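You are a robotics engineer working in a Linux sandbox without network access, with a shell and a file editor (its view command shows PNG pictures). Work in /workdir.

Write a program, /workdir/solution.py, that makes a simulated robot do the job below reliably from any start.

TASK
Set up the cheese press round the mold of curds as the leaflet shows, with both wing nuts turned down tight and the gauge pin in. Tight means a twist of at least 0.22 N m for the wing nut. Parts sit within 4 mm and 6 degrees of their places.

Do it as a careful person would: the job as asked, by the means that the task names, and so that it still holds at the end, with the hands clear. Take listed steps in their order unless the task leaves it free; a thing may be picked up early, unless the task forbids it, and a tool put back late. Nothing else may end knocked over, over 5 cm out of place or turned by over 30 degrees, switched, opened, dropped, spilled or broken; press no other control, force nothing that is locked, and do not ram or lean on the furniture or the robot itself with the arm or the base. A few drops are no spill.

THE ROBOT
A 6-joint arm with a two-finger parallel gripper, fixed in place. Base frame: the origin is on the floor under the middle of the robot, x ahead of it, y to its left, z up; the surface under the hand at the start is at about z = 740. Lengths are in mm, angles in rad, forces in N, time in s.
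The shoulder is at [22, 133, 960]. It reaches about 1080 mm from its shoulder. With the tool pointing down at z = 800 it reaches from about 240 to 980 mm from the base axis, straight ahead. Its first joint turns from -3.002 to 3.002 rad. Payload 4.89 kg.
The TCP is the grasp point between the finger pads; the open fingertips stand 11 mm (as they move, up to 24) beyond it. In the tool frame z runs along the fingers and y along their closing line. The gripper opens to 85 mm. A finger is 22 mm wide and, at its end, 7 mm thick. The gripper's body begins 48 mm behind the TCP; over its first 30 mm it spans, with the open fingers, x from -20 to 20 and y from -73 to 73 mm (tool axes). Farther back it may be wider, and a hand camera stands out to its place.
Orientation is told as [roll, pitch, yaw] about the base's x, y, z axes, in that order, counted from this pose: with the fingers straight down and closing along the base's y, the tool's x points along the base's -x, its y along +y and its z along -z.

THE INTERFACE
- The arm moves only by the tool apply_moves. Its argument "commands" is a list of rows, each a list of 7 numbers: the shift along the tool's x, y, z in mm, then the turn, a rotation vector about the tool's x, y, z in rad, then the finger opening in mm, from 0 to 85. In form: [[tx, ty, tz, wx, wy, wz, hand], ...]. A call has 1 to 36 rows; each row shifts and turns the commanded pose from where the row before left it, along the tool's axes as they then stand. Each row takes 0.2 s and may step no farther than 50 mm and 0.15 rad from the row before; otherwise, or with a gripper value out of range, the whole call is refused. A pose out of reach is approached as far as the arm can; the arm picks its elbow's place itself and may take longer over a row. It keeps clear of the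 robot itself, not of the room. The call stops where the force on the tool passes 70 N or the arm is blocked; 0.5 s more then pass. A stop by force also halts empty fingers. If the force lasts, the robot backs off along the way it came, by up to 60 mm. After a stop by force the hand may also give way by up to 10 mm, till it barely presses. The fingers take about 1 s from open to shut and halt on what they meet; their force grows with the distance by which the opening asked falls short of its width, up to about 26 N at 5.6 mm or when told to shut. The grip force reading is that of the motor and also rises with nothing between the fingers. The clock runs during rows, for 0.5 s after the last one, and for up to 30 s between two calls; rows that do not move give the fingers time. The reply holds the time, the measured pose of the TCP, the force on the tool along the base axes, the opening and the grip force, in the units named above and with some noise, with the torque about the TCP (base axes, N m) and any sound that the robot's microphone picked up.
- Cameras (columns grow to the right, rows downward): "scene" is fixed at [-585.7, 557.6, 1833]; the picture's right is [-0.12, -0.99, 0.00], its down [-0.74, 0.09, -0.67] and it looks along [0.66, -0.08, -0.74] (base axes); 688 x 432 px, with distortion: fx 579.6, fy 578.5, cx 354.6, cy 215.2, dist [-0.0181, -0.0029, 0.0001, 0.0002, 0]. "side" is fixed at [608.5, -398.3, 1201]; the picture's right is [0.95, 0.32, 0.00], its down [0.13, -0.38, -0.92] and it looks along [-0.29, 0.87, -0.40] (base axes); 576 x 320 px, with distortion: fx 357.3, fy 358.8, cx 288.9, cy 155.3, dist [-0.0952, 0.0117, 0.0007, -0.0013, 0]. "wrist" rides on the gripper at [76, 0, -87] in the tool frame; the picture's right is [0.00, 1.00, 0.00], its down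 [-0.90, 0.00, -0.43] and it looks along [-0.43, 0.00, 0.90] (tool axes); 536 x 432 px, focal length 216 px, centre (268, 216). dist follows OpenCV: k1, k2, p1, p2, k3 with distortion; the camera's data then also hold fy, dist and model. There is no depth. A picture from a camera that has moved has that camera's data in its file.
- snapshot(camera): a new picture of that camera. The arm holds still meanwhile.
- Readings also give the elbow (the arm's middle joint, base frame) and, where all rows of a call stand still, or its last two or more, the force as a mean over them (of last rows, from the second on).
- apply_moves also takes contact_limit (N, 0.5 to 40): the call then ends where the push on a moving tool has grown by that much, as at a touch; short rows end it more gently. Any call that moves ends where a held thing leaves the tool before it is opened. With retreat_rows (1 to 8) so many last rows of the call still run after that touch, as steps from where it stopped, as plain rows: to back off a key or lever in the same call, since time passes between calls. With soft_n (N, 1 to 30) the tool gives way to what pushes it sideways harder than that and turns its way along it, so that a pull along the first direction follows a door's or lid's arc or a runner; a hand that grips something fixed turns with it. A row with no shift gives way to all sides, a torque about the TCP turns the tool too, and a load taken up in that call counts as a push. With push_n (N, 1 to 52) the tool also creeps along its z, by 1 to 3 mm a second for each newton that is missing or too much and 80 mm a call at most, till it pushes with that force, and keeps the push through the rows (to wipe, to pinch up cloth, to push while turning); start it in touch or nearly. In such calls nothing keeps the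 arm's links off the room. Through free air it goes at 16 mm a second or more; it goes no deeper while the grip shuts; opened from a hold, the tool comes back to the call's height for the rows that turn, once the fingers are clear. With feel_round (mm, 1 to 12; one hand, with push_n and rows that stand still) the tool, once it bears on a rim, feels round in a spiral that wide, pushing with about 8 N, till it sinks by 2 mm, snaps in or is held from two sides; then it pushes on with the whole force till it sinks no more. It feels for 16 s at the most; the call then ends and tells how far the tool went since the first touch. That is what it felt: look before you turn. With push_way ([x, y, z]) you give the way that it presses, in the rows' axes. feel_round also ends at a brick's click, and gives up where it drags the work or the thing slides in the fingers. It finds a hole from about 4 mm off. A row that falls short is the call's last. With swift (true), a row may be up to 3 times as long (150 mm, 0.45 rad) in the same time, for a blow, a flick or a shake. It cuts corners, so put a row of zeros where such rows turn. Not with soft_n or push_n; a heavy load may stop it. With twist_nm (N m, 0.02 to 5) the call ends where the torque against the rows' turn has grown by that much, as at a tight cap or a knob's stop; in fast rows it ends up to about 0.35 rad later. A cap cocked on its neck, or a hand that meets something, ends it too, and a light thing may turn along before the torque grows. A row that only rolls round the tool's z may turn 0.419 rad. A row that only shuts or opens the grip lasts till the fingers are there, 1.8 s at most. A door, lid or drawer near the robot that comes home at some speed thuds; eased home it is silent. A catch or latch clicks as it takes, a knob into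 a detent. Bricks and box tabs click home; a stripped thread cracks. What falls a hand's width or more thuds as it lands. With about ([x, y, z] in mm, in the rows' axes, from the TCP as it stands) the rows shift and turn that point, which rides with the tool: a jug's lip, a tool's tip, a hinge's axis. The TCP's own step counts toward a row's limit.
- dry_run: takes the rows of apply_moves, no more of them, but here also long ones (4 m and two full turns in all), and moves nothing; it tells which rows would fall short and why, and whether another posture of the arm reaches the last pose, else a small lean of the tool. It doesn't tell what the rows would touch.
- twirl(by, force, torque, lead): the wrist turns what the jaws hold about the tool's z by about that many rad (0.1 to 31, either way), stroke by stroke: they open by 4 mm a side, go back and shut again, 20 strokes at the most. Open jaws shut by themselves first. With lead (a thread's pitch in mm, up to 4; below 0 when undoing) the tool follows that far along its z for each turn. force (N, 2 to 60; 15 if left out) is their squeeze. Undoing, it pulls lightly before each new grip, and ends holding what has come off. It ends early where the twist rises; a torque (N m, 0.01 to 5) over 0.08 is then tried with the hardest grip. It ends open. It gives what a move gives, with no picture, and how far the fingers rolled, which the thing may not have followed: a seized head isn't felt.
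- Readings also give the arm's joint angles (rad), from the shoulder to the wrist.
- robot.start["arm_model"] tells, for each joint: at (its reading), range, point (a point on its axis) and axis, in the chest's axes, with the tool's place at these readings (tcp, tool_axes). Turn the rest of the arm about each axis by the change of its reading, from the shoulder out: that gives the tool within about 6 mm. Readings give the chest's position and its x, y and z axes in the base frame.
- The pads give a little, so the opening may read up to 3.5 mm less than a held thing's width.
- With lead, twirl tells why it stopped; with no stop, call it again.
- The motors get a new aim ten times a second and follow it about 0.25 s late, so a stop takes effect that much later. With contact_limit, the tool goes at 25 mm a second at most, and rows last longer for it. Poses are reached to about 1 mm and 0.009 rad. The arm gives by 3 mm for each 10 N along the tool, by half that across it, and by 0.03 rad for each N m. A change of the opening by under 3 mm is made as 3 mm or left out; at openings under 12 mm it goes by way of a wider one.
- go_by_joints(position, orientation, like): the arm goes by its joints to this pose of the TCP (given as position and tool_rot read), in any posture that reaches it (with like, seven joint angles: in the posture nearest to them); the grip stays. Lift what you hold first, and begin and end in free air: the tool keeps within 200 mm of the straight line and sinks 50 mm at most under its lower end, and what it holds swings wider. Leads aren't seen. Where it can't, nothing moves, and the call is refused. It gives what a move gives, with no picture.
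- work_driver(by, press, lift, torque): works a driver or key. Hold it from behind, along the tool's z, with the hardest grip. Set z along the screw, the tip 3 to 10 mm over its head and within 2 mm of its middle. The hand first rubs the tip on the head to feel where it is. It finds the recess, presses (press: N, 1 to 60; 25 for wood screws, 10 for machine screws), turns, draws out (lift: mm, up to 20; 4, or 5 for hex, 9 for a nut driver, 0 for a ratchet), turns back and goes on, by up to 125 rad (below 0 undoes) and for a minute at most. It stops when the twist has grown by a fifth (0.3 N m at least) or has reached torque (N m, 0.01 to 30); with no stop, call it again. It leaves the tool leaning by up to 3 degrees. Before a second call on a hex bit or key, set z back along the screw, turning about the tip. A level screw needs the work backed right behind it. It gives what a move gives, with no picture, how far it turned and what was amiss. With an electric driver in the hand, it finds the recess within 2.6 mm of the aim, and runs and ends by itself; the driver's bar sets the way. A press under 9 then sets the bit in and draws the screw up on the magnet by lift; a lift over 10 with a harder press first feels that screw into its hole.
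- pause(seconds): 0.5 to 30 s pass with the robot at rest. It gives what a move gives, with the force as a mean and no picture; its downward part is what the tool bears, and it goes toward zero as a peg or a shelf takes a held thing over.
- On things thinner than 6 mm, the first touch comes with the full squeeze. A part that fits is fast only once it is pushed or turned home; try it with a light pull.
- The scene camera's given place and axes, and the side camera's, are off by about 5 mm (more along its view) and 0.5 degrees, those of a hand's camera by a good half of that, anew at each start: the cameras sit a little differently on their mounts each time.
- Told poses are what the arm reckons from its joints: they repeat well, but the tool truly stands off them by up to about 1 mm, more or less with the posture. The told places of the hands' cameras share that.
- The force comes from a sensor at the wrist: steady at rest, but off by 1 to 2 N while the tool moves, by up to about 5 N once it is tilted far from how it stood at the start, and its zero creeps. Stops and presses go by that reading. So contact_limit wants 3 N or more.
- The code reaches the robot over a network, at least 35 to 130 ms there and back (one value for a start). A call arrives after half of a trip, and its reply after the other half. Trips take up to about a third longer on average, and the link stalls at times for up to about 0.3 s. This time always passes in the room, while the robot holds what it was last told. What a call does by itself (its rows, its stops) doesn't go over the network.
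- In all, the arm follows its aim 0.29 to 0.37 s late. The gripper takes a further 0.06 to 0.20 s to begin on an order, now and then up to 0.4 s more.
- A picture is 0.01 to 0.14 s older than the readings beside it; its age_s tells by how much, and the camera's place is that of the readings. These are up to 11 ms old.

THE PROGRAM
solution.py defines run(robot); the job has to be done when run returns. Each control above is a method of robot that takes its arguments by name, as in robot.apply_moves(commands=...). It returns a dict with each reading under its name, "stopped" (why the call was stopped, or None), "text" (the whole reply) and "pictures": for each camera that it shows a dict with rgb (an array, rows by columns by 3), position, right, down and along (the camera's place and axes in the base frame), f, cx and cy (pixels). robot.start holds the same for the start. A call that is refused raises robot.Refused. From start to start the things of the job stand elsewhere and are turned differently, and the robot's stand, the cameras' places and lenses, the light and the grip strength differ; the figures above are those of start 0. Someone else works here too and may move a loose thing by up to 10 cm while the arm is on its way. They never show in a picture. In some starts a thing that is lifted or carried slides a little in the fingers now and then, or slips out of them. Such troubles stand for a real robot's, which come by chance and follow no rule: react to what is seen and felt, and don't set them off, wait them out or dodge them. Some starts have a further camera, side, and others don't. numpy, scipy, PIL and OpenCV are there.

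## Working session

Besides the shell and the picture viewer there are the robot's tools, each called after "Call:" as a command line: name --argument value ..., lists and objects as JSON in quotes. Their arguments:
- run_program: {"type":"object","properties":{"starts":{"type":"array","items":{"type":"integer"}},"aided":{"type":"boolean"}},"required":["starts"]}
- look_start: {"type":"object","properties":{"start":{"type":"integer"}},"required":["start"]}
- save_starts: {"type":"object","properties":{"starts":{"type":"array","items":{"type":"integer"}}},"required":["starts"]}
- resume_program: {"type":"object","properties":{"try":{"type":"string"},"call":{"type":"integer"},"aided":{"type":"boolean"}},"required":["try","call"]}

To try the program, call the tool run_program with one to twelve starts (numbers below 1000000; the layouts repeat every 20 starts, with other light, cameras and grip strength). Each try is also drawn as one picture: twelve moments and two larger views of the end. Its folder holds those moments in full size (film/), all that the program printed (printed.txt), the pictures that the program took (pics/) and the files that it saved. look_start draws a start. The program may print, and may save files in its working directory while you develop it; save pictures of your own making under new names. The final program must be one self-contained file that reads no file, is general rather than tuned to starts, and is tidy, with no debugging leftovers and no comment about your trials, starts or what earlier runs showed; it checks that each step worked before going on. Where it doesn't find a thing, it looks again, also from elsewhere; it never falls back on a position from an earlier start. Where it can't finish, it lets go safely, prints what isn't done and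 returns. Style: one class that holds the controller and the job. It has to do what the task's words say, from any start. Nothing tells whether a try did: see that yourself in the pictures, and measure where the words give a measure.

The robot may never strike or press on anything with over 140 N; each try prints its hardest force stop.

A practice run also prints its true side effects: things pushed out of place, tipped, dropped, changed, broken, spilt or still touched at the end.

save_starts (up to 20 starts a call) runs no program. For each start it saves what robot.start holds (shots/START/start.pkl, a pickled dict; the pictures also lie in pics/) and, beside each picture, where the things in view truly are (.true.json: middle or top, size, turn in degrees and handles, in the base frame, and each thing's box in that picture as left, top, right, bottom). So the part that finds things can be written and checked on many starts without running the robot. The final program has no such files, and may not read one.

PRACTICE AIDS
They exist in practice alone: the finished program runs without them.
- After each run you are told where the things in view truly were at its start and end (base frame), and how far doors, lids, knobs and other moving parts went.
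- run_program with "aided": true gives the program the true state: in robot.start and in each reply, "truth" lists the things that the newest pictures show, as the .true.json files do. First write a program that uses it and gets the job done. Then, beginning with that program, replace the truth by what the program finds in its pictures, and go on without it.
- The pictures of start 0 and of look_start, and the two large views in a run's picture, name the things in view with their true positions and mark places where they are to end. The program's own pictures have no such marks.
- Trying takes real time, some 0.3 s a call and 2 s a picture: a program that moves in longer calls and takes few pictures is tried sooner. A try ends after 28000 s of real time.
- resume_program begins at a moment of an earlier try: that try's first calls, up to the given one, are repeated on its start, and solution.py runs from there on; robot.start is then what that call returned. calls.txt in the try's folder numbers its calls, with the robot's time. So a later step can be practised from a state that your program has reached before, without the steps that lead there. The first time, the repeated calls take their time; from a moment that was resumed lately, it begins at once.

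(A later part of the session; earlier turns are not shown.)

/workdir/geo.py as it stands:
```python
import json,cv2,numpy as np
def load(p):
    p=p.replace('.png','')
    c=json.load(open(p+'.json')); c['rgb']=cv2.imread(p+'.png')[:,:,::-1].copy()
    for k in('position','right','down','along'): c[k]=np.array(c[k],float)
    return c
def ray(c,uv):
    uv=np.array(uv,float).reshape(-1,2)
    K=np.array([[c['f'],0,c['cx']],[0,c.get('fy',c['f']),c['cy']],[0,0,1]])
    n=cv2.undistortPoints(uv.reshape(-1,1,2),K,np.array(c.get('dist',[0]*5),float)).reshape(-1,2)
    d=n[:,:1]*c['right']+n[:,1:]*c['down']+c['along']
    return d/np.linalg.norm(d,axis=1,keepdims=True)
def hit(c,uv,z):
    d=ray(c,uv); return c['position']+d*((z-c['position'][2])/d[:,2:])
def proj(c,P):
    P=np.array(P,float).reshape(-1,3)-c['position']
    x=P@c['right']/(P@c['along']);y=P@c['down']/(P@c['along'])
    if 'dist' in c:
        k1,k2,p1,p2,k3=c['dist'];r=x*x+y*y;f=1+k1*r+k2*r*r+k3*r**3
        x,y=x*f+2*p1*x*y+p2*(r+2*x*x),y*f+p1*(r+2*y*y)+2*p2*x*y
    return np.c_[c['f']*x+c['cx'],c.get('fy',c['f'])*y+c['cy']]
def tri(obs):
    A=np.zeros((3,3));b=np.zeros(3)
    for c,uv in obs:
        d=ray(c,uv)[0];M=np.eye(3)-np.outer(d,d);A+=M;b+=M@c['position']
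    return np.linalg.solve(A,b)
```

```bash
cd /workdir; cat > mont.py <<'E'
import cv2,numpy as np,glob,sys
def mont(files,out,cols=4,crop=None,s=1.0,label=True):
    ims=[]
    for x in files:
        im=cv2.imread(x) if isinstance(x,str) else x
        if crop: im=im[crop[1]:crop[3],crop[0]:crop[2]]
        im=cv2.resize(im,None,fx=s,fy=s,interpolation=cv2.INTER_CUBIC if s>1 else cv2.INTER_AREA)
        if label and isinstance(x,str): cv2.putText(im,x.split('/')[-1][:-4],(3,14),0,0.5,(0,255,255),1)
        ims.append(im)
    h=max(i.shape[0] for i in ims);w=max(i.shape[1] for i in ims)
    ims=[cv2.copyMakeBorder(i,0,h-i.shape[0],0,w-i.shape[1],0) for i in ims]
    while len(ims)%cols: ims.append(np.zeros_like(ims[0]))
    cv2.imwrite(out,np.vstack([np.hstack(ims[i:i+cols]) for i in range(0,len(ims),cols)]))
E
python3 -c "
from mont import *
f=sorted(glob.glob('runs/004_start0/pics/*wrist.png'))[1:]
print(len(f))
mont(f[:12],'pics/a.png',4,(118,30,418,380),1.6)
mont(f[12:],'pics/b.png',5,(68,0,468,350),1.0)
"
```

```text
30
```

View /workdir/pics/a.png

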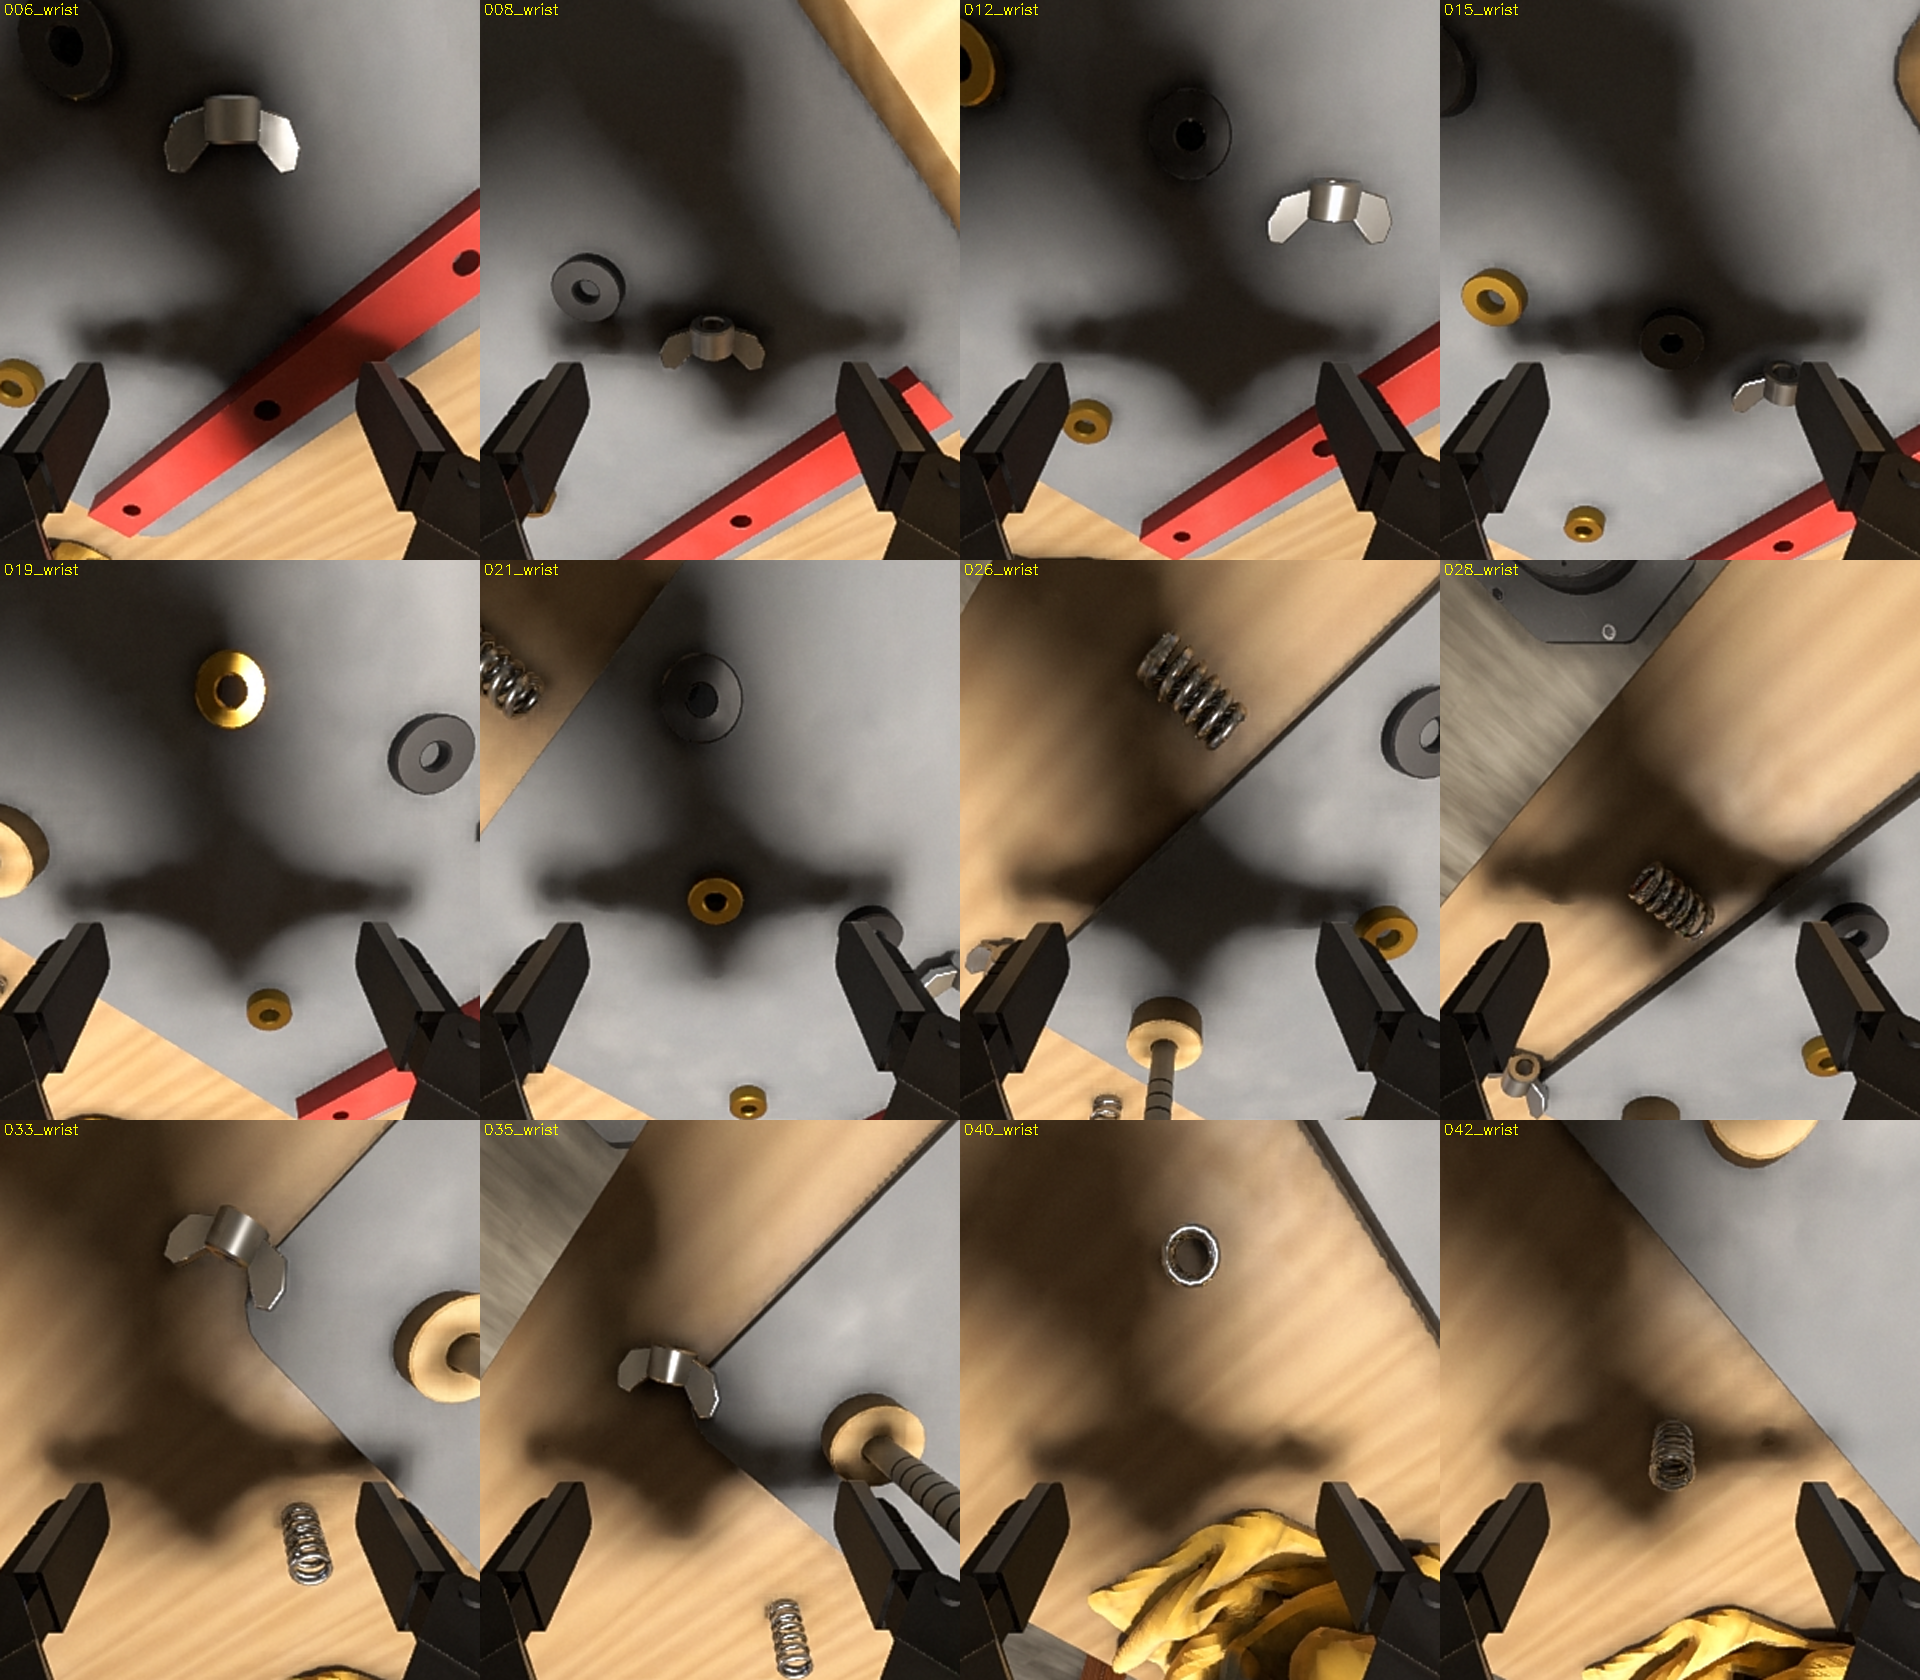

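View /workdir/pics/b.png

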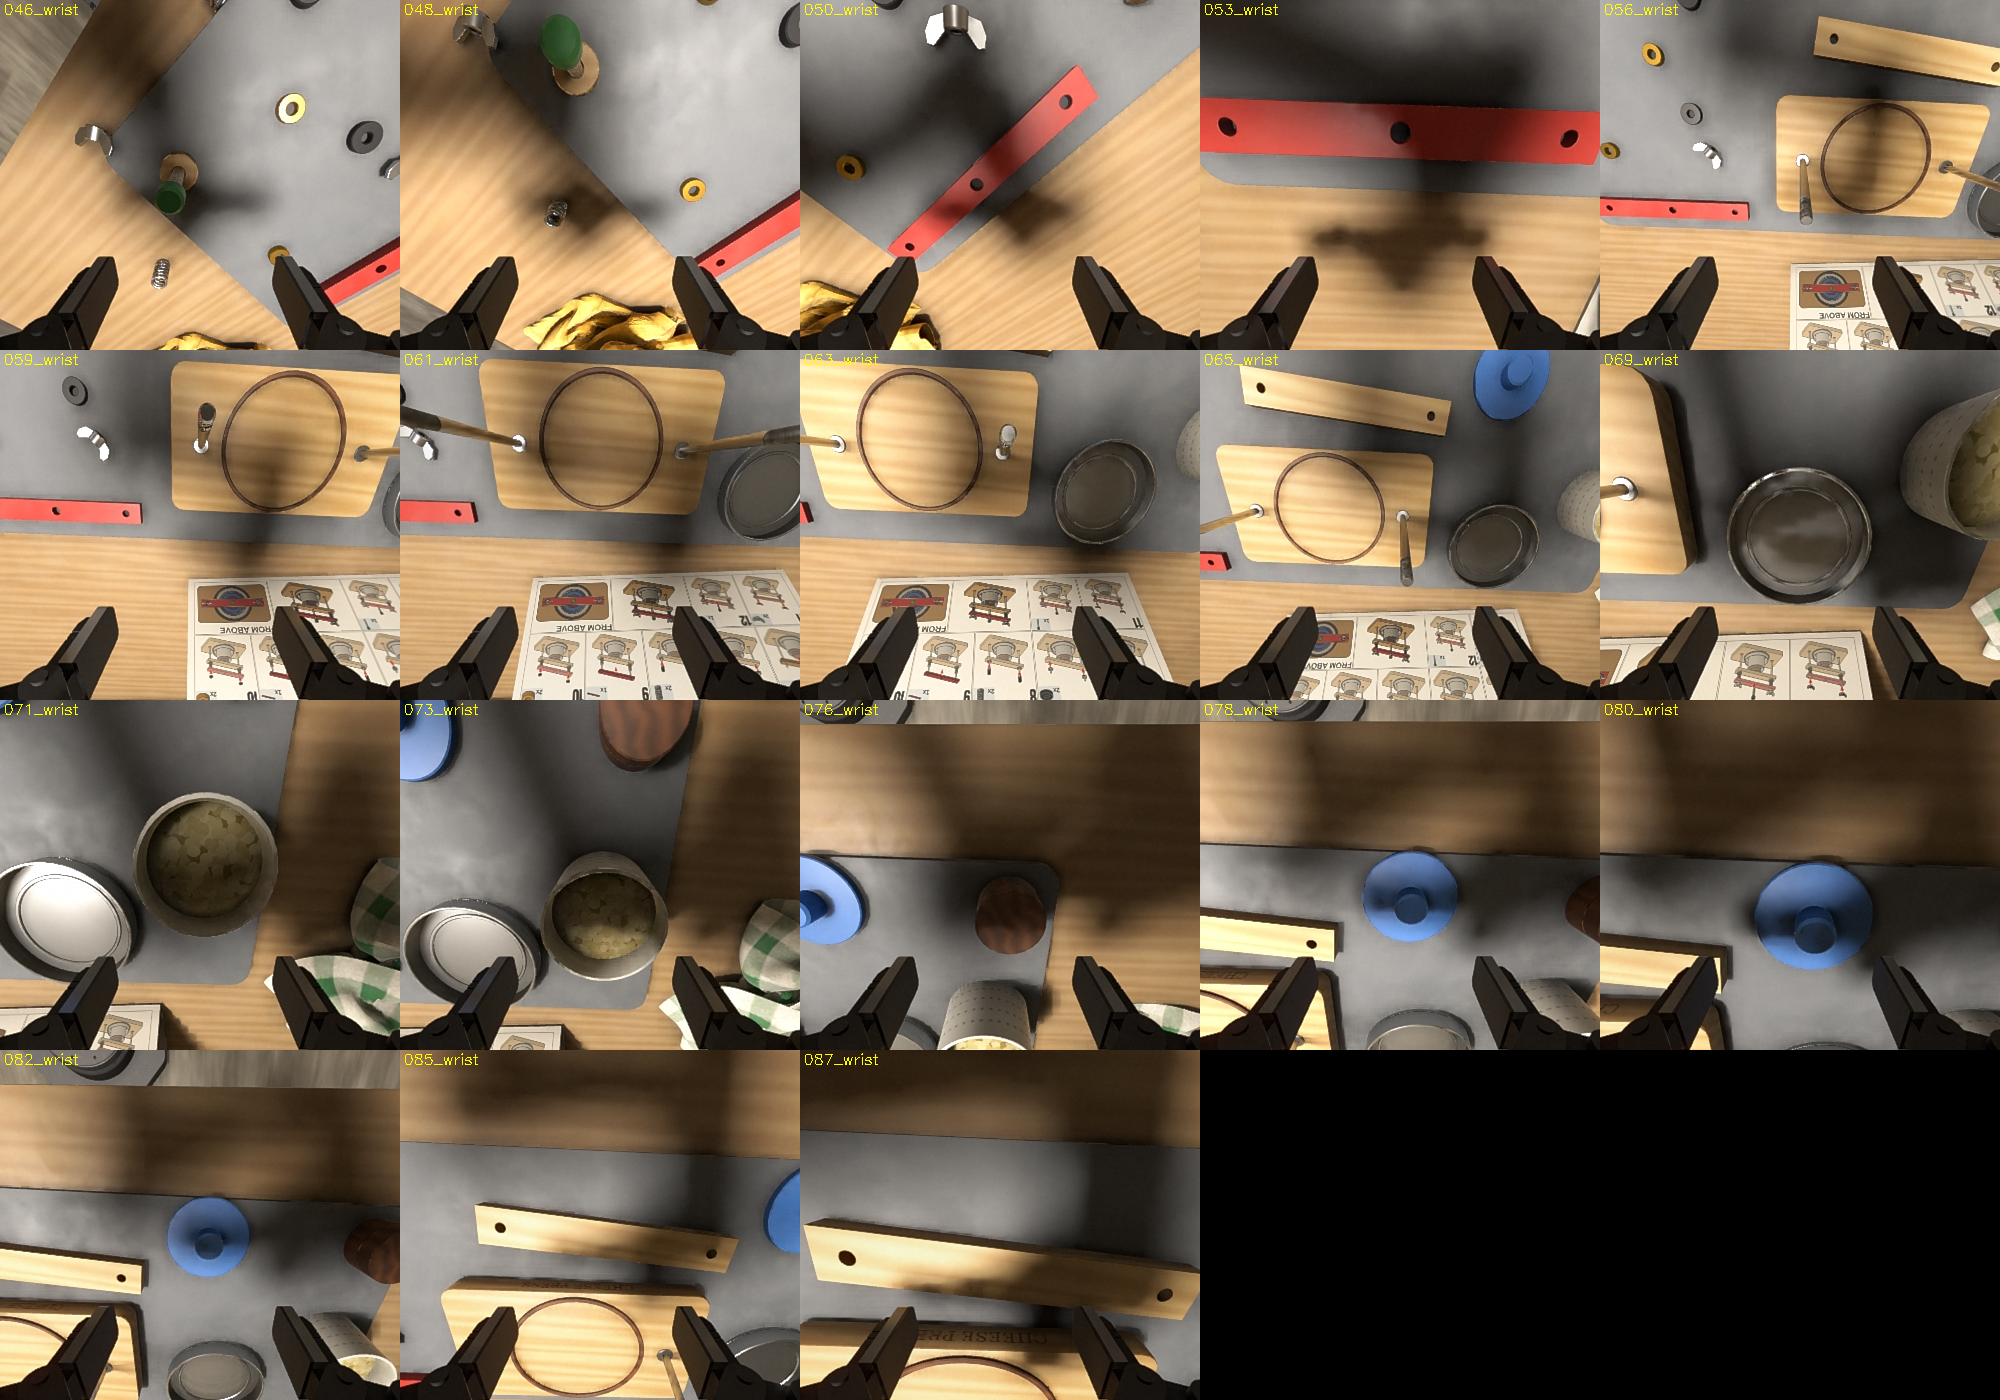

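```bash
cd /workdir
cat > dev.py <<'E'
import numpy as np, os, time, pickle
from scipy.spatial.transform import Rotation as Rot
R0=np.diag([-1.,1.,-1.])
def Rof(rpy): return Rot.from_euler('xyz',rpy).as_matrix()@R0
CAM=np.array([76,0,-87.])
def Rt(yaw,pit=0,rol=0): return Rof([rol,pit,yaw])
u=np.array([.7071,-.7071,0]);v=np.array([.7071,.7071,0]);z=np.array([0,0,1.])
LOG=open('log.txt','w')
def log(*a): print(*a,file=LOG,flush=True)
class C:
    def __init__(s,robot):
        s.r=robot; s.last=robot.start; s.g=85; s.p,s.R=s.pose(); s.shots=[]
    def pose(s): return np.array(s.last['position'],float),Rof(s.last['tool_rot'])
    def go(s,p,R=None,g=None,step=40,rest=0,**kw):
        p0,Ra=s.p,s.R; p=np.array(p,float)
        if R is None: R=Ra
        if g is not None: s.g=g
        rv=Rot.from_matrix(Ra.T@R).as_rotvec()
        n=int(max(1,np.ceil(np.linalg.norm(p-p0)/step),np.ceil(np.linalg.norm(rv)/0.14)))
        rows=[]
        for i in range(n):
            Ri=Ra@Rot.from_rotvec(rv*i/n).as_matrix()
            rows.append([*(Ri.T@(p-p0)/n),*(rv/n),s.g])
        rows+=[[0]*6+[s.g]]*rest
        s.last=s.r.apply_moves(commands=[[float(x) for x in r] for r in rows],**kw)
        s.p,s.R=p,R
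        pm,Rm=s.pose()
        log('go',np.round(p,1),'err',np.round(pm-p,2),np.round(Rot.from_matrix(Rm@R.T).as_rotvec(),4),'F',s.last['ft_force'],'T',s.last['torque'],'g',s.last['grip_width'],s.last['grip_force'],'t',s.last['clock'],s.last['stopped'])
        if s.last['stopped']: s.p,s.R=pm,Rm
        return s.last
    def snap(s,cam='wrist',tag=''):
        pic=s.r.snapshot(camera=cam)['pictures'][cam]
        pic=dict(pic); pic['tag']=tag; pic['cam']=cam; pic['reading']={k:v for k,v in s.last.items() if k not in('pictures','text')}
        s.shots.append(pic); return pic
    def save(s): pickle.dump(s.shots,open('shots.pkl','wb'))
E
cat > solution.py <<'E'
import sys; sys.path.insert(0,'/workdir')
from dev import *
def run(robot):
    c=C(robot)
    c.go([520,-100,1080],Rt(0.32))
    for y in (0.32,0.32+1.57,0.32-1.57):
        c.go([520,-100,1050],Rt(y)); c.snap('side')
    c.go([520,-100,1050],Rt(0.32+1.57))
    for g in (60,42,26,17,0):
        c.go(c.p,g=g,rest=3); c.snap('side'); c.snap()
    c.go(c.p,g=85,rest=3)
    c.go([400,400,1100],Rt(0.8))
    for d in (0.3,0.3,0.3,-0.3,-0.3,1,1,-1,-1):
        c.go(c.p+[d,0,0])
    c.go(c.p,rest=5)
    for k in range(4):
        c.go(c.p+[40,-30,10]);c.go(c.p,rest=2)
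    P=np.array([330,560,1080.])
    for dp,R in (((0,0,0),Rt(.8)),((0,0,0),Rt(2.3)),((0,0,0),Rt(-.7)),((80,-80,0),Rt(.8)),((-80,80,0),Rt(.8)),((0,0,100),Rt(.8)),((0,0,0),Rt(.8,-.4)),((0,0,0),Rt(.8,.4)),((0,0,0),Rt(.8,0,.4)),((0,0,0),Rt(.8,0,-.4))):
        c.go(P+dp,R,rest=1); c.snap(tag='cal')
    c.save()
E
```

```text
(no output)
```

Call:
run_program --starts '[0]'

```text
start 0: the program ran to its end; ended at 81 s after 63 calls; force stops 0; side effects: none; picture: runs/005_start0/film.png
truly, at the start (base frame, mm): cheese press base middle [361.0, 530.0, 853.0], turned -45.0 degrees; whey dish middle [230.0, 725.0, 763.0], turned -45.0 degrees; curd mold middle [88.0, 767.0, 784.0], turned -45.0 degrees; follower disc middle [103.0, 568.0, 766.0], turned 113.0 degrees; pusher block middle [-17.0, 686.0, 771.0], turned -63.0 degrees; press bar middle [254.0, 463.0, 760.0], turned 130.0 degrees; top bar middle [626.0, 385.0, 758.0], turned -45.0 degrees; spring seat middle [402.0, 254.0, 756.0], turned -137.0 degrees; press spring middle [615.0, 130.0, 756.0], turned 123.0 degrees; brass collar middle [477.0, 257.0, 756.0], turned -87.0 degrees; spring seat middle [496.0, 325.0, 756.0], turned 73.0 degrees; press spring middle [392.0, 183.0, 749.0], turned 135.0 degrees; brass collar middle [617.0, 275.0, 756.0], turned -102.0 degrees; gauge pin middle [530.0, 170.0, 792.0], turned -45.0 degrees; wing nut middle [504.0, 99.0, 750.0], turned 66.0 degrees; wing nut middle [519.0, 371.0, 760.0], turned 90.0 degrees
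truly, at the end (base frame, mm): cheese press base middle [361.0, 530.0, 853.0], turned -45.0 degrees; whey dish middle [230.0, 725.0, 763.0], turned -45.0 degrees; curd mold middle [88.0, 767.0, 784.0], turned -45.0 degrees; follower disc middle [103.0, 568.0, 766.0], turned 113.0 degrees; pusher block middle [-17.0, 686.0, 771.0], turned -63.0 degrees; press bar middle [254.0, 463.0, 760.0], turned 130.0 degrees; top bar middle [626.0, 385.0, 758.0], turned -45.0 degrees; spring seat middle [402.0, 254.0, 756.0], turned -137.0 degrees; press spring middle [615.0, 130.0, 756.0], turned 123.0 degrees; brass collar middle [477.0, 257.0, 756.0], turned -87.0 degrees; spring seat middle [496.0, 325.0, 756.0], turned 73.0 degrees; press spring middle [392.0, 183.0, 749.0], turned 135.0 degrees; brass collar middle [617.0, 275.0, 756.0], turned -102.0 degrees; gauge pin middle [530.0, 170.0, 792.0], turned -45.0 degrees; wing nut middle [504.0, 99.0, 750.0], turned 66.0 degrees; wing nut middle [519.0, 371.0, 760.0], turned 90.0 degrees
```

```bash
cd /workdir; cat runs/005_start0/log.txt; python3 -c "
from mont import *
f=sorted(glob.glob('runs/005_start0/pics/*side.png'))[1:]
mont(f[:4]+f[5:6]+f[7:],'pics/a.png',3,(188,0,388,200),3)
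"
```

```text
go [ 520. -100. 1080.] err [-0.4 -0.2  0.2] [ 0.0016 -0.0016 -0.001 ] F [-0.1, 0.3, 0.1] T [-0.05, -0.01, -0.01] g 85.3 0.0 t 2.8 None
go [ 520. -100. 1050.] err [ 0.1 -0.1  0.1] [-0.0019 -0.0006 -0.001 ] F [0.0, 0.2, 0.4] T [-0.02, 0.01, 0.0] g 85.3 0.0 t 3.7 None
go [ 520. -100. 1050.] err [0.2 0.  0.1] [ 0.  0. -0.] F [0.0, 0.1, 0.5] T [-0.02, 0.0, 0.0] g 85.3 0.1 t 6.9 None
go [ 520. -100. 1050.] err [0.1 0.1 0.1] [-0.0047  0.0016  0.002 ] F [0.4, 0.1, 0.1] T [-0.01, 0.06, 0.01] g 85.3 0.0 t 12.3 None
go [ 520. -100. 1050.] err [0.3 0.3 0.1] [ 0.0025 -0.0013  0.006 ] F [0.1, 0.6, 0.5] T [-0.08, 0.02, 0.01] g 85.3 0.1 t 17.8 None
go [ 520. -100. 1050.] err [0.3 0.3 0.1] [ 0.0025 -0.0013  0.006 ] F [0.1, 0.5, 0.6] T [-0.09, 0.01, 0.01] g 60.5 0.0 t 19.8 None
go [ 520. -100. 1050.] err [0.3 0.3 0.1] [ 0.0025 -0.0013  0.006 ] F [0.0, 0.8, 0.7] T [-0.11, 0.0, 0.01] g 42.5 0.1 t 21.8 None
go [ 520. -100. 1050.] err [0.3 0.3 0.1] [ 0.0025 -0.0013  0.006 ] F [-0.1, 0.4, 0.3] T [-0.07, 0.0, 0.01] g 26.3 0.0 t 23.7 None
go [ 520. -100. 1050.] err [0.3 0.3 0.1] [ 0.0025 -0.0013  0.006 ] F [0.0, 0.5, 0.3] T [-0.07, 0.0, 0.0] g 17.3 0.1 t 25.5 None
go [ 520. -100. 1050.] err [0.3 0.3 0.1] [ 0.0025 -0.0013  0.006 ] F [0.1, 0.3, 0.4] T [-0.05, 0.02, 0.0] g 0.0 19.8 t 27.6 None
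go [ 520. -100. 1050.] err [0.3 0.3 0.1] [ 0.0025 -0.0013  0.006 ] F [-0.1, 0.6, 0.3] T [-0.09, -0.01, 0.01] g 85.3 0.0 t 30.7 None
go [ 400.  400. 1100.] err [-1.  -0.1 -0.1] [-0.0014 -0.0014  0.005 ] F [0.3, 0.4, -0.2] T [-0.05, 0.05, -0.01] g 85.3 0.2 t 34.0 None
go [ 400.3  400.  1100. ] err [-1.  -0.5 -0.3] [ 0.0021 -0.0007  0.005 ] F [-0.1, 0.2, 0.1] T [-0.03, -0.01, -0.01] g 85.3 0.0 t 34.9 None
go [ 400.6  400.  1100. ] err [-0.2 -0.7 -0.2] [ 0.0021 -0.0007  0.005 ] F [-0.2, 0.2, 0.1] T [-0.02, -0.01, 0.0] g 85.3 0.1 t 35.9 None
go [ 400.9  400.  1100. ] err [-0.5 -0.7 -0.3] [ 0.0021 -0.0007  0.005 ] F [-0.1, 0.2, 0.1] T [-0.03, 0.0, 0.0] g 85.3 0.0 t 36.8 None
go [ 400.6  400.  1100. ] err [-0.2 -0.7 -0.3] [ 0.0021 -0.0007  0.005 ] F [-0.3, 0.0, 0.3] T [0.0, -0.03, 0.0] g 85.3 0.1 t 37.8 None
go [ 400.3  400.  1100. ] err [ 0.1 -0.7 -0.3] [ 0.0021 -0.0007  0.005 ] F [0.1, 0.4, -0.1] T [-0.05, 0.02, 0.0] g 85.3 0.0 t 38.7 None
go [ 401.3  400.  1100. ] err [-0.9 -0.7 -0.3] [ 0.0021 -0.0007  0.005 ] F [0.0, 0.3, 0.1] T [-0.05, 0.0, 0.0] g 85.3 0.1 t 39.6 None
go [ 402.3  400.  1100. ] err [-0.4  0.2 -0.2] [ 0.0021 -0.0007  0.005 ] F [-0.3, -0.1, 0.1] T [0.0, -0.03, 0.0] g 85.3 0.1 t 40.6 None
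go [ 401.3  400.  1100. ] err [-0.4 -0.7 -1.3] [ 0.0021 -0.0007  0.005 ] F [-0.2, 0.0, 0.0] T [0.01, -0.03, 0.0] g 85.3 0.1 t 41.5 None
go [ 400.3  400.  1100. ] err [-0.5 -0.7 -1.2] [ 0.0021 -0.0007  0.005 ] F [0.3, 0.0, 0.0] T [0.02, 0.04, 0.0] g 85.3 0.1 t 42.5 None
go [ 400.3  400.  1100. ] err [-0.5 -0.7 -1.2] [ 0.0021 -0.0007  0.005 ] F [0.4, -0.1, 0.3] T [0.02, 0.05, 0.0] g 85.3 0.1 t 44.4 None
go [ 440.3  370.  1110. ] err [-0.1 -0.1 -0.5] [0.0035 0.0008 0.005 ] F [-0.2, 0.6, 0.0] T [-0.07, -0.03, 0.01] g 85.3 0.0 t 45.6 None
go [ 440.3  370.  1110. ] err [-0.2 -0.1 -0.5] [ 0.0021 -0.0007  0.005 ] F [-0.3, 0.4, 0.2] T [-0.04, -0.04, 0.0] g 85.3 0.1 t 46.9 None
go [ 480.3  340.  1120. ] err [-0.6 -0.5 -0.7] [0.0035 0.0008 0.005 ] F [0.0, 0.4, 0.2] T [-0.05, 0.02, 0.0] g 85.3 0.1 t 48.0 None
go [ 480.3  340.  1120. ] err [-0.2 -0.5 -0.7] [ 0.0021 -0.0007  0.005 ] F [-0.2, 0.6, 0.0] T [-0.09, -0.02, 0.0] g 85.3 0.1 t 49.4 None
go [ 520.3  310.  1130. ] err [-0.3  0.1 -0.4] [0.0035 0.0008 0.005 ] F [0.1, 0.6, -0.3] T [-0.09, 0.0, -0.02] g 85.3 0.1 t 50.5 None
go [ 520.3  310.  1130. ] err [-0.1  0.  -0.5] [ 0.0021 -0.0007  0.005 ] F [0.3, 0.2, -0.3] T [-0.04, 0.03, -0.01] g 85.3 0.0 t 51.9 None
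go [ 560.3  280.  1140. ] err [-0.1 -0.2 -0.6] [0.0035 0.0008 0.005 ] F [0.0, 0.6, -0.3] T [-0.09, 0.0, 0.0] g 85.3 0.1 t 53.0 None
go [ 560.3  280.  1140. ] err [-0.2 -0.1 -0.4] [ 0.0021 -0.0007  0.005 ] F [-0.2, 0.7, 0.1] T [-0.1, -0.02, 0.0] g 85.3 0.0 t 54.3 None
go [ 330.  560. 1080.] err [-1.  -0.6 -1.3] [ 0.0014 -0.0014  0.005 ] F [0.3, 0.1, 0.1] T [0.0, 0.06, 0.0] g 85.3 0.1 t 57.3 None
go [ 330.  560. 1080.] err [-0.7 -0.7 -1.2] [-0.0012  0.0043  0.004 ] F [-0.1, -0.1, 0.0] T [0.03, -0.01, 0.0] g 85.3 0.0 t 60.5 None
go [ 330.  560. 1080.] err [-0.6 -0.8 -1. ] [-0.001  -0.0043  0.002 ] F [0.2, 0.3, -0.1] T [-0.04, 0.04, 0.0] g 85.3 0.0 t 65.9 None
go [ 410.  480. 1080.] err [-0.7 -0.6 -0.3] [0.0007 0.0035 0.003 ] F [0.0, 0.3, 0.0] T [-0.04, 0.02, 0.0] g 85.3 0.0 t 69.0 None
go [ 250.  640. 1080.] err [-1.  -0.4 -1. ] [-0.      0.0028  0.003 ] F [0.5, 0.1, 0.4] T [-0.01, 0.06, -0.01] g 85.3 0.1 t 71.3 None
go [ 330.  560. 1180.] err [-0.2 -1.2 -0.9] [-0.0014  0.0014  0.001 ] F [0.2, 0.5, 0.2] T [-0.07, 0.02, -0.02] g 85.3 0.1 t 73.1 None
go [ 330.  560. 1080.] err [ 0.1 -0.7 -0.1] [-0.0027  0.0001  0.0022] F [0.0, 0.0, 0.1] T [-0.02, 0.01, 0.0] g 85.3 0.1 t 74.7 None
go [ 330.  560. 1080.] err [-0.7 -0.6 -1.1] [-0.    -0.     0.003] F [0.0, 1.1, -0.5] T [-0.17, 0.01, 0.04] g 85.3 0.0 t 76.8 None
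go [ 330.  560. 1080.] err [ 0.  -0.8 -0.3] [-0.      0.0028  0.006 ] F [0.3, 0.8, -0.6] T [-0.07, 0.09, 0.04] g 85.3 0.0 t 78.8 None
go [ 330.  560. 1080.] err [-0.3 -0.4 -1.1] [-0.0007 -0.0035  0.001 ] F [-0.8, 0.0, 0.8] T [0.01, -0.08, 0.02] g 85.3 0.0 t 81.0 None
```

View /workdir/pics/a.png

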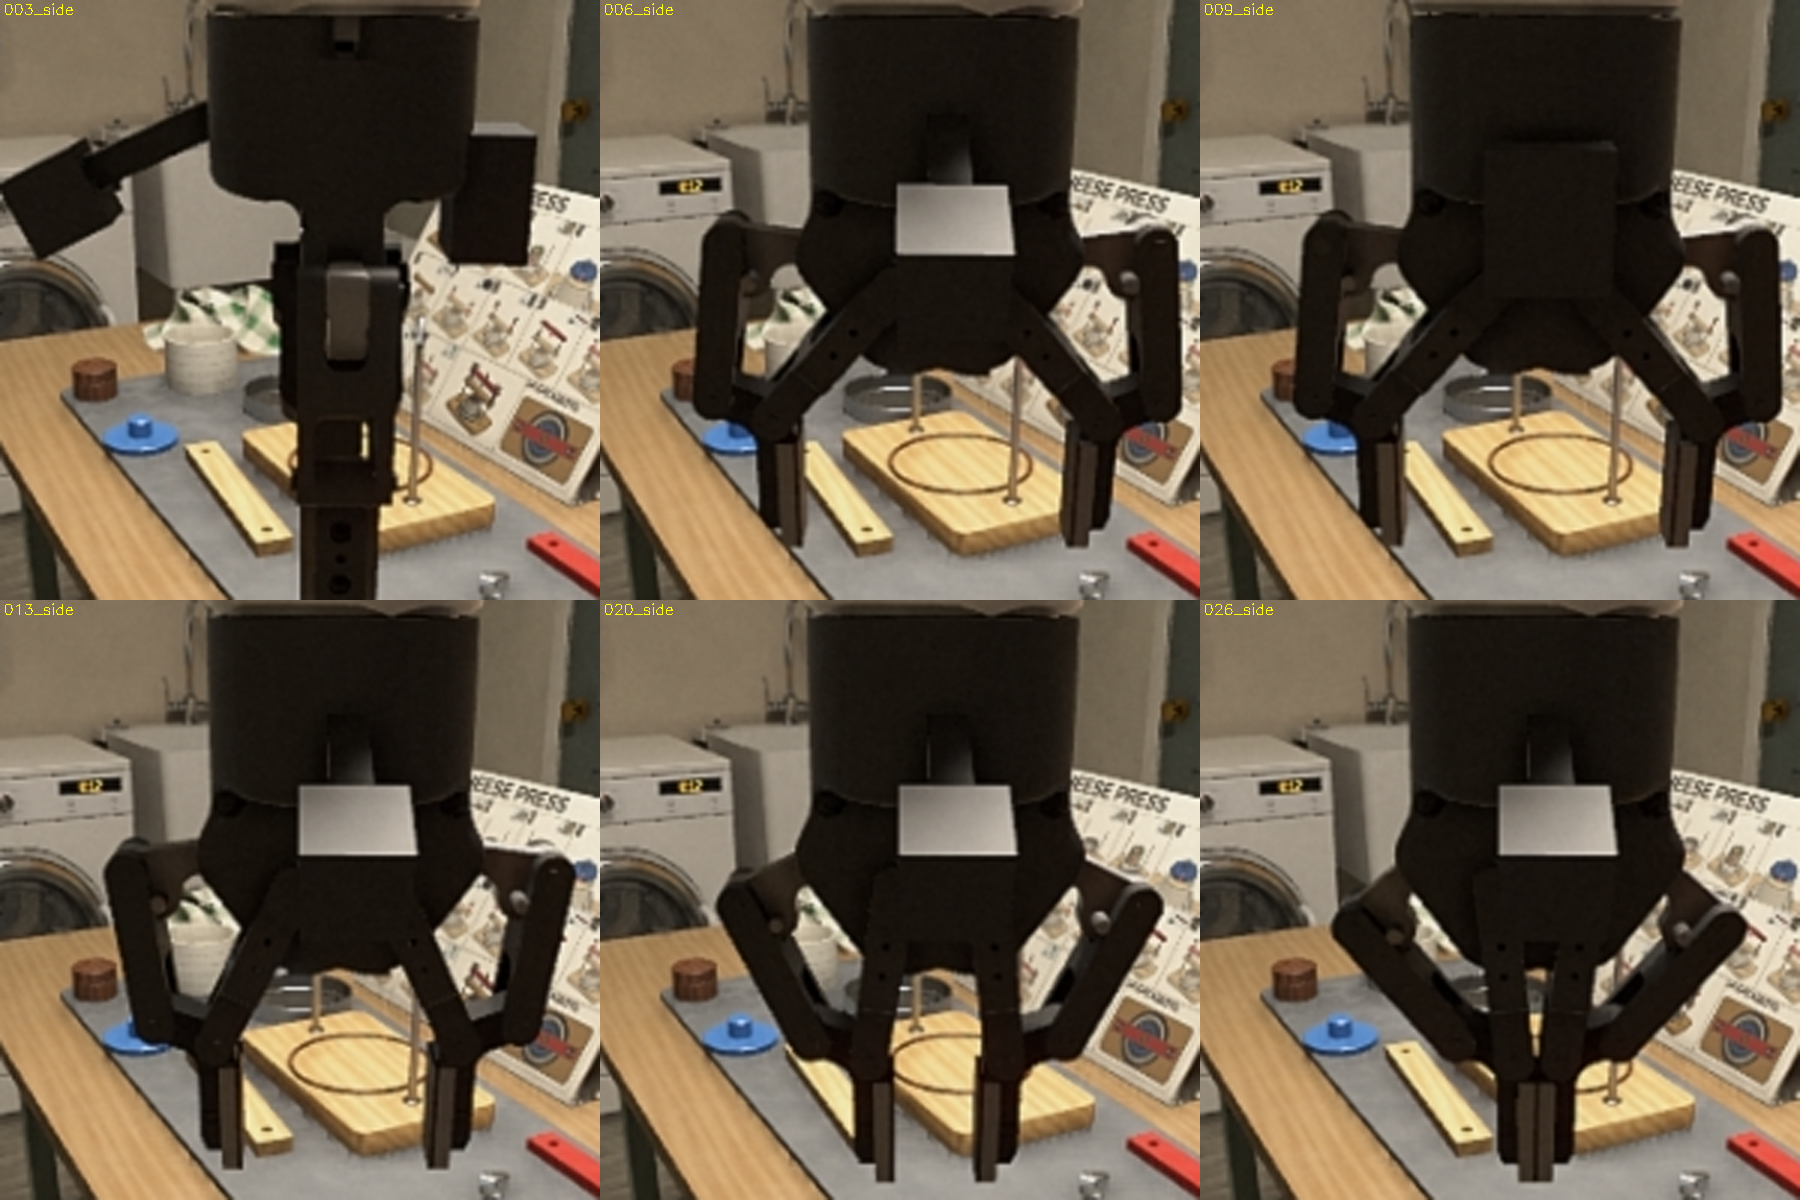

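```bash
cd /workdir; cat > cal.py <<'E'
import pickle,sys,numpy as np,cv2
from scipy.spatial.transform import Rotation as Rot
from scipy.optimize import least_squares
R0=np.diag([-1.,1.,-1.])
def Rof(rpy): return Rot.from_euler('xyz',rpy).as_matrix()@R0
def axes(p): return np.c_[p['right'],p['down'],p['along']]
def calibrate(pics,verbose=True):
    sift=cv2.SIFT_create(1500,contrastThreshold=0.02)
    F=[]
    for p in pics:
        g=cv2.cvtColor(p['rgb'],cv2.COLOR_RGB2GRAY)
        m=np.zeros(g.shape,np.uint8); m[:250]=255; m[:370,195:340]=255
        k,d=sift.detectAndCompute(g,m)
        F.append((np.array([q.pt for q in k])-0.25,d))
    M=[]
    bf=cv2.BFMatcher()
    for i in range(len(pics)):
        for j in range(i):
            if np.linalg.norm(pics[i]['position']-pics[j]['position'])<30: continue
            for a,b in bf.knnMatch(F[i][1],F[j][1],k=2):
                if a.distance<0.7*b.distance: M.append((i,j,*F[i][0][a.queryIdx],*F[j][0][a.trainIdx]))
    M=np.array(M); I=M[:,0].astype(int);J=M[:,1].astype(int)
    A=np.array([axes(p) for p in pics]);P=np.array([p['position'] for p in pics]);f=pics[0]['f']
    def res(x):
        c=np.array([pics[0]['cx'],pics[0]['cy']])+(x[6:8] if len(x)>6 else -0.5)
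        ff=f+(x[8] if len(x)>8 else 0)
        ra=np.c_[(M[:,2:4]-c)/ff,np.ones(len(M))];rb=np.c_[(M[:,4:6]-c)/ff,np.ones(len(M))]
        if len(x)>9:
            for r in (ra,rb): r[:,:2]*=1+x[9]*(r[:,:2]**2).sum(1,keepdims=True)
        R=A@Rot.from_rotvec(x[3:6]/100).as_matrix();T=P+A@x[:3]
        da=np.einsum('nij,nj->ni',R[I],ra);db=np.einsum('nij,nj->ni',R[J],rb);t=T[I]-T[J]
        na=np.cross(t,db);nb=np.cross(da,t)
        la=np.einsum('nji,nj->ni',R[I],na)[:,:2];lb=np.einsum('nji,nj->ni',R[J],nb)[:,:2]
        return ff*(da*na).sum(1)/np.sqrt((la**2).sum(1)+(lb**2).sum(1))
    x=np.zeros(6)
    for s in (3,1,0.3): x=least_squares(res,x,loss='cauchy',f_scale=s).x
    r=res(x)
    if verbose:
        print(len(M),'med',np.median(abs(r)).round(3),np.median(abs(res(0*x))).round(3),x.round(2))
        y=least_squares(res,np.r_[x,-.5,-.5,0,0],loss='cauchy',f_scale=.3).x; print('  free',np.median(abs(res(y))).round(3),y.round(3))
    return x
if __name__=='__main__':
    S=[p for p in pickle.load(open(sys.argv[1]+'/shots.pkl','rb')) if p['tag']=='cal']
    calibrate(S); calibrate(S[:6]); calibrate([S[i] for i in (1,2,3,6,7)]);calibrate([S[i] for i in (0,1,2,4,8,9)])
E
python3 cal.py runs/005_start0; python3 - <<'E'
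import pickle,numpy as np
from cal import *
for s in range(0,20,3):
    d=pickle.load(open(f'shots/{s}/start.pkl','rb'));p=d['pictures']['wrist'];R=Rof(d['tool_rot'])
    print(s,(R.T@(p['position']-d['position'])).round(1),(R.T@p['along']).round(4),p['f'],p['cx'],p['cy'],p.get('dist'),np.round(d['chest position'],0),d['joint angles'])
E
```

```text
4622 med 0.2 0.886 [ 1.63 -1.89  3.96  0.05  0.52  0.19]
  free 0.199 [ 1.379e+00 -2.006e+00  4.545e+00  1.130e-01  4.300e-01  1.960e-01
 -8.720e-01 -7.190e-01 -2.890e-01  1.000e-03]
1708 med 0.19 1.348 [ 1.330e+00 -3.634e+01  7.511e+01 -4.000e-02  4.800e-01  4.200e-01]
  free 0.173 [ 8.8200e-01 -4.6114e+01  9.4582e+01  1.2200e-01  3.6200e-01  4.3500e-01
 -1.0450e+00 -1.1510e+00  1.0400e-01  1.0000e-03]
825 med 0.214 2.292 [ 1.77 -2.18  3.54  0.01  0.48  0.22]
  free 0.215 [ 1.640e+00 -1.637e+00  6.399e+00  7.000e-03  3.440e-01  1.770e-01
 -9.720e-01 -1.700e-01 -1.281e+00  2.000e-03]
1654 med 0.212 1.583 [ 1.7  -1.73  3.66  0.09  0.5   0.18]
  free 0.201 [ 1.543e+00 -2.338e+00  5.495e+00  4.850e-01  3.230e-01  2.380e-01
 -1.011e+00 -1.796e+00 -1.140e+00  2.000e-03]
0 [ 76.5   0.2 -85.6] [-4.311e-01  3.000e-04  9.024e-01] 215.9 268.0 216.0 None [ -0.   0. 960.] [0.281, 0.063, 0.0, 1.607, 1.672, 1.571, 0.281]
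3 [ 75.9   0.2 -85.5] [-4.322e-01 -5.000e-04  9.018e-01] 215.9 268.0 216.0 None [ -0.  -0. 960.] [0.326, 0.25, 0.0, 1.623, 1.874, 1.571, 0.326]
6 [ 76.7   0.2 -85.1] [-4.311e-01 -7.000e-04  9.023e-01] 215.9 268.0 216.0 None [ -0.  -0. 960.] [-0.278, -0.016, 0.0, 1.696, 1.679, 1.571, -0.276]
9 [ 76.5   0.7 -85.3] [-4.284e-01  8.000e-04  9.036e-01] 215.9 268.0 216.0 None [ -0.  -0. 960.] [0.731, 0.23, 0.0, 1.541, 1.773, 1.571, 0.731]
12 [ 75.5   0.1 -85.5] [-0.4306  0.      0.9025] 215.9 268.0 216.0 None [ -0.  -0. 960.] [0.133, 0.157, 0.0, 1.74, 1.897, 1.571, 0.133]
15 [ 76.4   0.3 -85.6] [-4.301e-01  4.000e-04  9.027e-01] 215.9 268.0 216.0 None [ -0.  -0. 960.] [1.417, -0.166, 0.0, 1.824, 1.658, 1.571, 1.417]
18 [ 77.    0.5 -85.3] [-0.4297  0.0016  0.903 ] 215.9 268.0 216.0 None [  0.   0. 960.] [0.415, 0.143, 0.0, 1.782, 1.925, 1.569, 0.415]
```

```bash
cd /workdir; python3 - <<'E'
import pickle,numpy as np
from cal import *
S=[p for p in pickle.load(open('runs/005_start0/shots.pkl','rb')) if p['cam']=='wrist']
for p in S[4:]:
    d=p['reading'];R=Rof(d['tool_rot'])
    print((R.T@(p['position']-d['position'])).round(1),(R.T@p['along']).round(4),(R.T@p['right']).round(4),d['tool_rot'],p['position'],p['age_s'])
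print(d)
from mont import *
mont([p['rgb'][:,:,::-1].copy() for p in S[:6]],'pics/a.png',3,(148,200,388,432),2.6)
E
```

```text
[ 75.9   0.2 -85.7] [-0.4305 -0.001   0.9026] [-7.e-04  1.e+00  8.e-04] [-0.002, -0.002, 1.896] [ 544.3 -171.9 1135.6] 0.043
[ 76.4   0.4 -85.5] [-0.4307  0.      0.9025] [-3.e-04  1.e+00 -1.e-04] [0.0, -0.002, 0.805] [ 275.6  504.5 1164. ] 0.024
[ 75.9   0.2 -85.4] [-0.43   -0.0025  0.9029] [-0.001   1.      0.0023] [0.004, -0.002, 2.304] [ 380.3  502.9 1164. ] 0.048
[ 76.8   0.2 -85.4] [-4.299e-01  3.000e-04  9.028e-01] [-1.e-03  1.e+00 -8.e-04] [0.002, -0.004, -0.698] [ 270.3  608.8 1164.1] 0.033
[ 76.5   0.5 -85.5] [-4.312e-01 -6.000e-04  9.022e-01] [2.e-04 1.e+00 8.e-04] [0.003, 0.002, 0.803] [ 356.1  424.6 1165.4] 0.024
[ 76.1   0.5 -85.7] [-0.4316 -0.0023  0.902 ] [-5.0e-04  1.0e+00  2.2e-03] [0.002, 0.002, 0.803] [ 196.   585.2 1164.9] 0.041
[ 76.3   0.6 -85.3] [-4.313e-01 -3.000e-04  9.022e-01] [1.3000e-03 1.0001e+00 8.0000e-04] [0.0, 0.002, 0.801] [ 276.4  504.5 1264.6] 0.045
[ 76.9   0.6 -85.2] [-4.312e-01  7.000e-04  9.024e-01] [ 1.1e-03  1.0e+00 -2.0e-04] [-0.002, -0.398, 0.803] [ 257.4  485.1 1128.6] 0.031
[ 75.7   0.5 -85.5] [-4.301e-01  1.000e-04  9.028e-01] [-3.e-04  1.e+00 -2.e-04] [0.0, 0.4, 0.803] [ 303.6  533.5 1187.1] 0.024
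[ 76.4   0.3 -85.5] [-4.317e-01 -2.000e-04  9.021e-01] [0.0018 1.     0.0011] [0.402, 0.002, 0.806] [ 301.1  481.2 1158.7] 0.042
[ 76.    1.1 -86. ] [-4.302e-01 -5.000e-04  9.027e-01] [-3.e-04  1.e+00  3.e-04] [-0.403, -0.002, 0.801] [ 251.7  529.1 1157.4] 0.036
{'stopped': None, 'clock': 81.0, 'position': [329.7, 559.6, 1078.9], 'tool_rot': [-0.403, -0.002, 0.801], 'ft_force': [-0.8, 0.0, 0.8], 'torque': [0.01, -0.08, 0.02], 'grip_width': 85.3, 'grip_force': 0.0, 'joint angles': [1.054, 0.372, 0.0, 1.311, 1.578, 1.96, 0.274], 'elbow': [129.9, 138.2, 1356.1], "joints allow a turn about the tool's z of": [2.793, -3.316], 'chest position': [-0.0, 0.0, 959.9], 'chest axes': [[1.0, 0.0001, 0.0], [-0.0001, 1.0, 0.0], [0.0, 0.0, 1.0]]}
```

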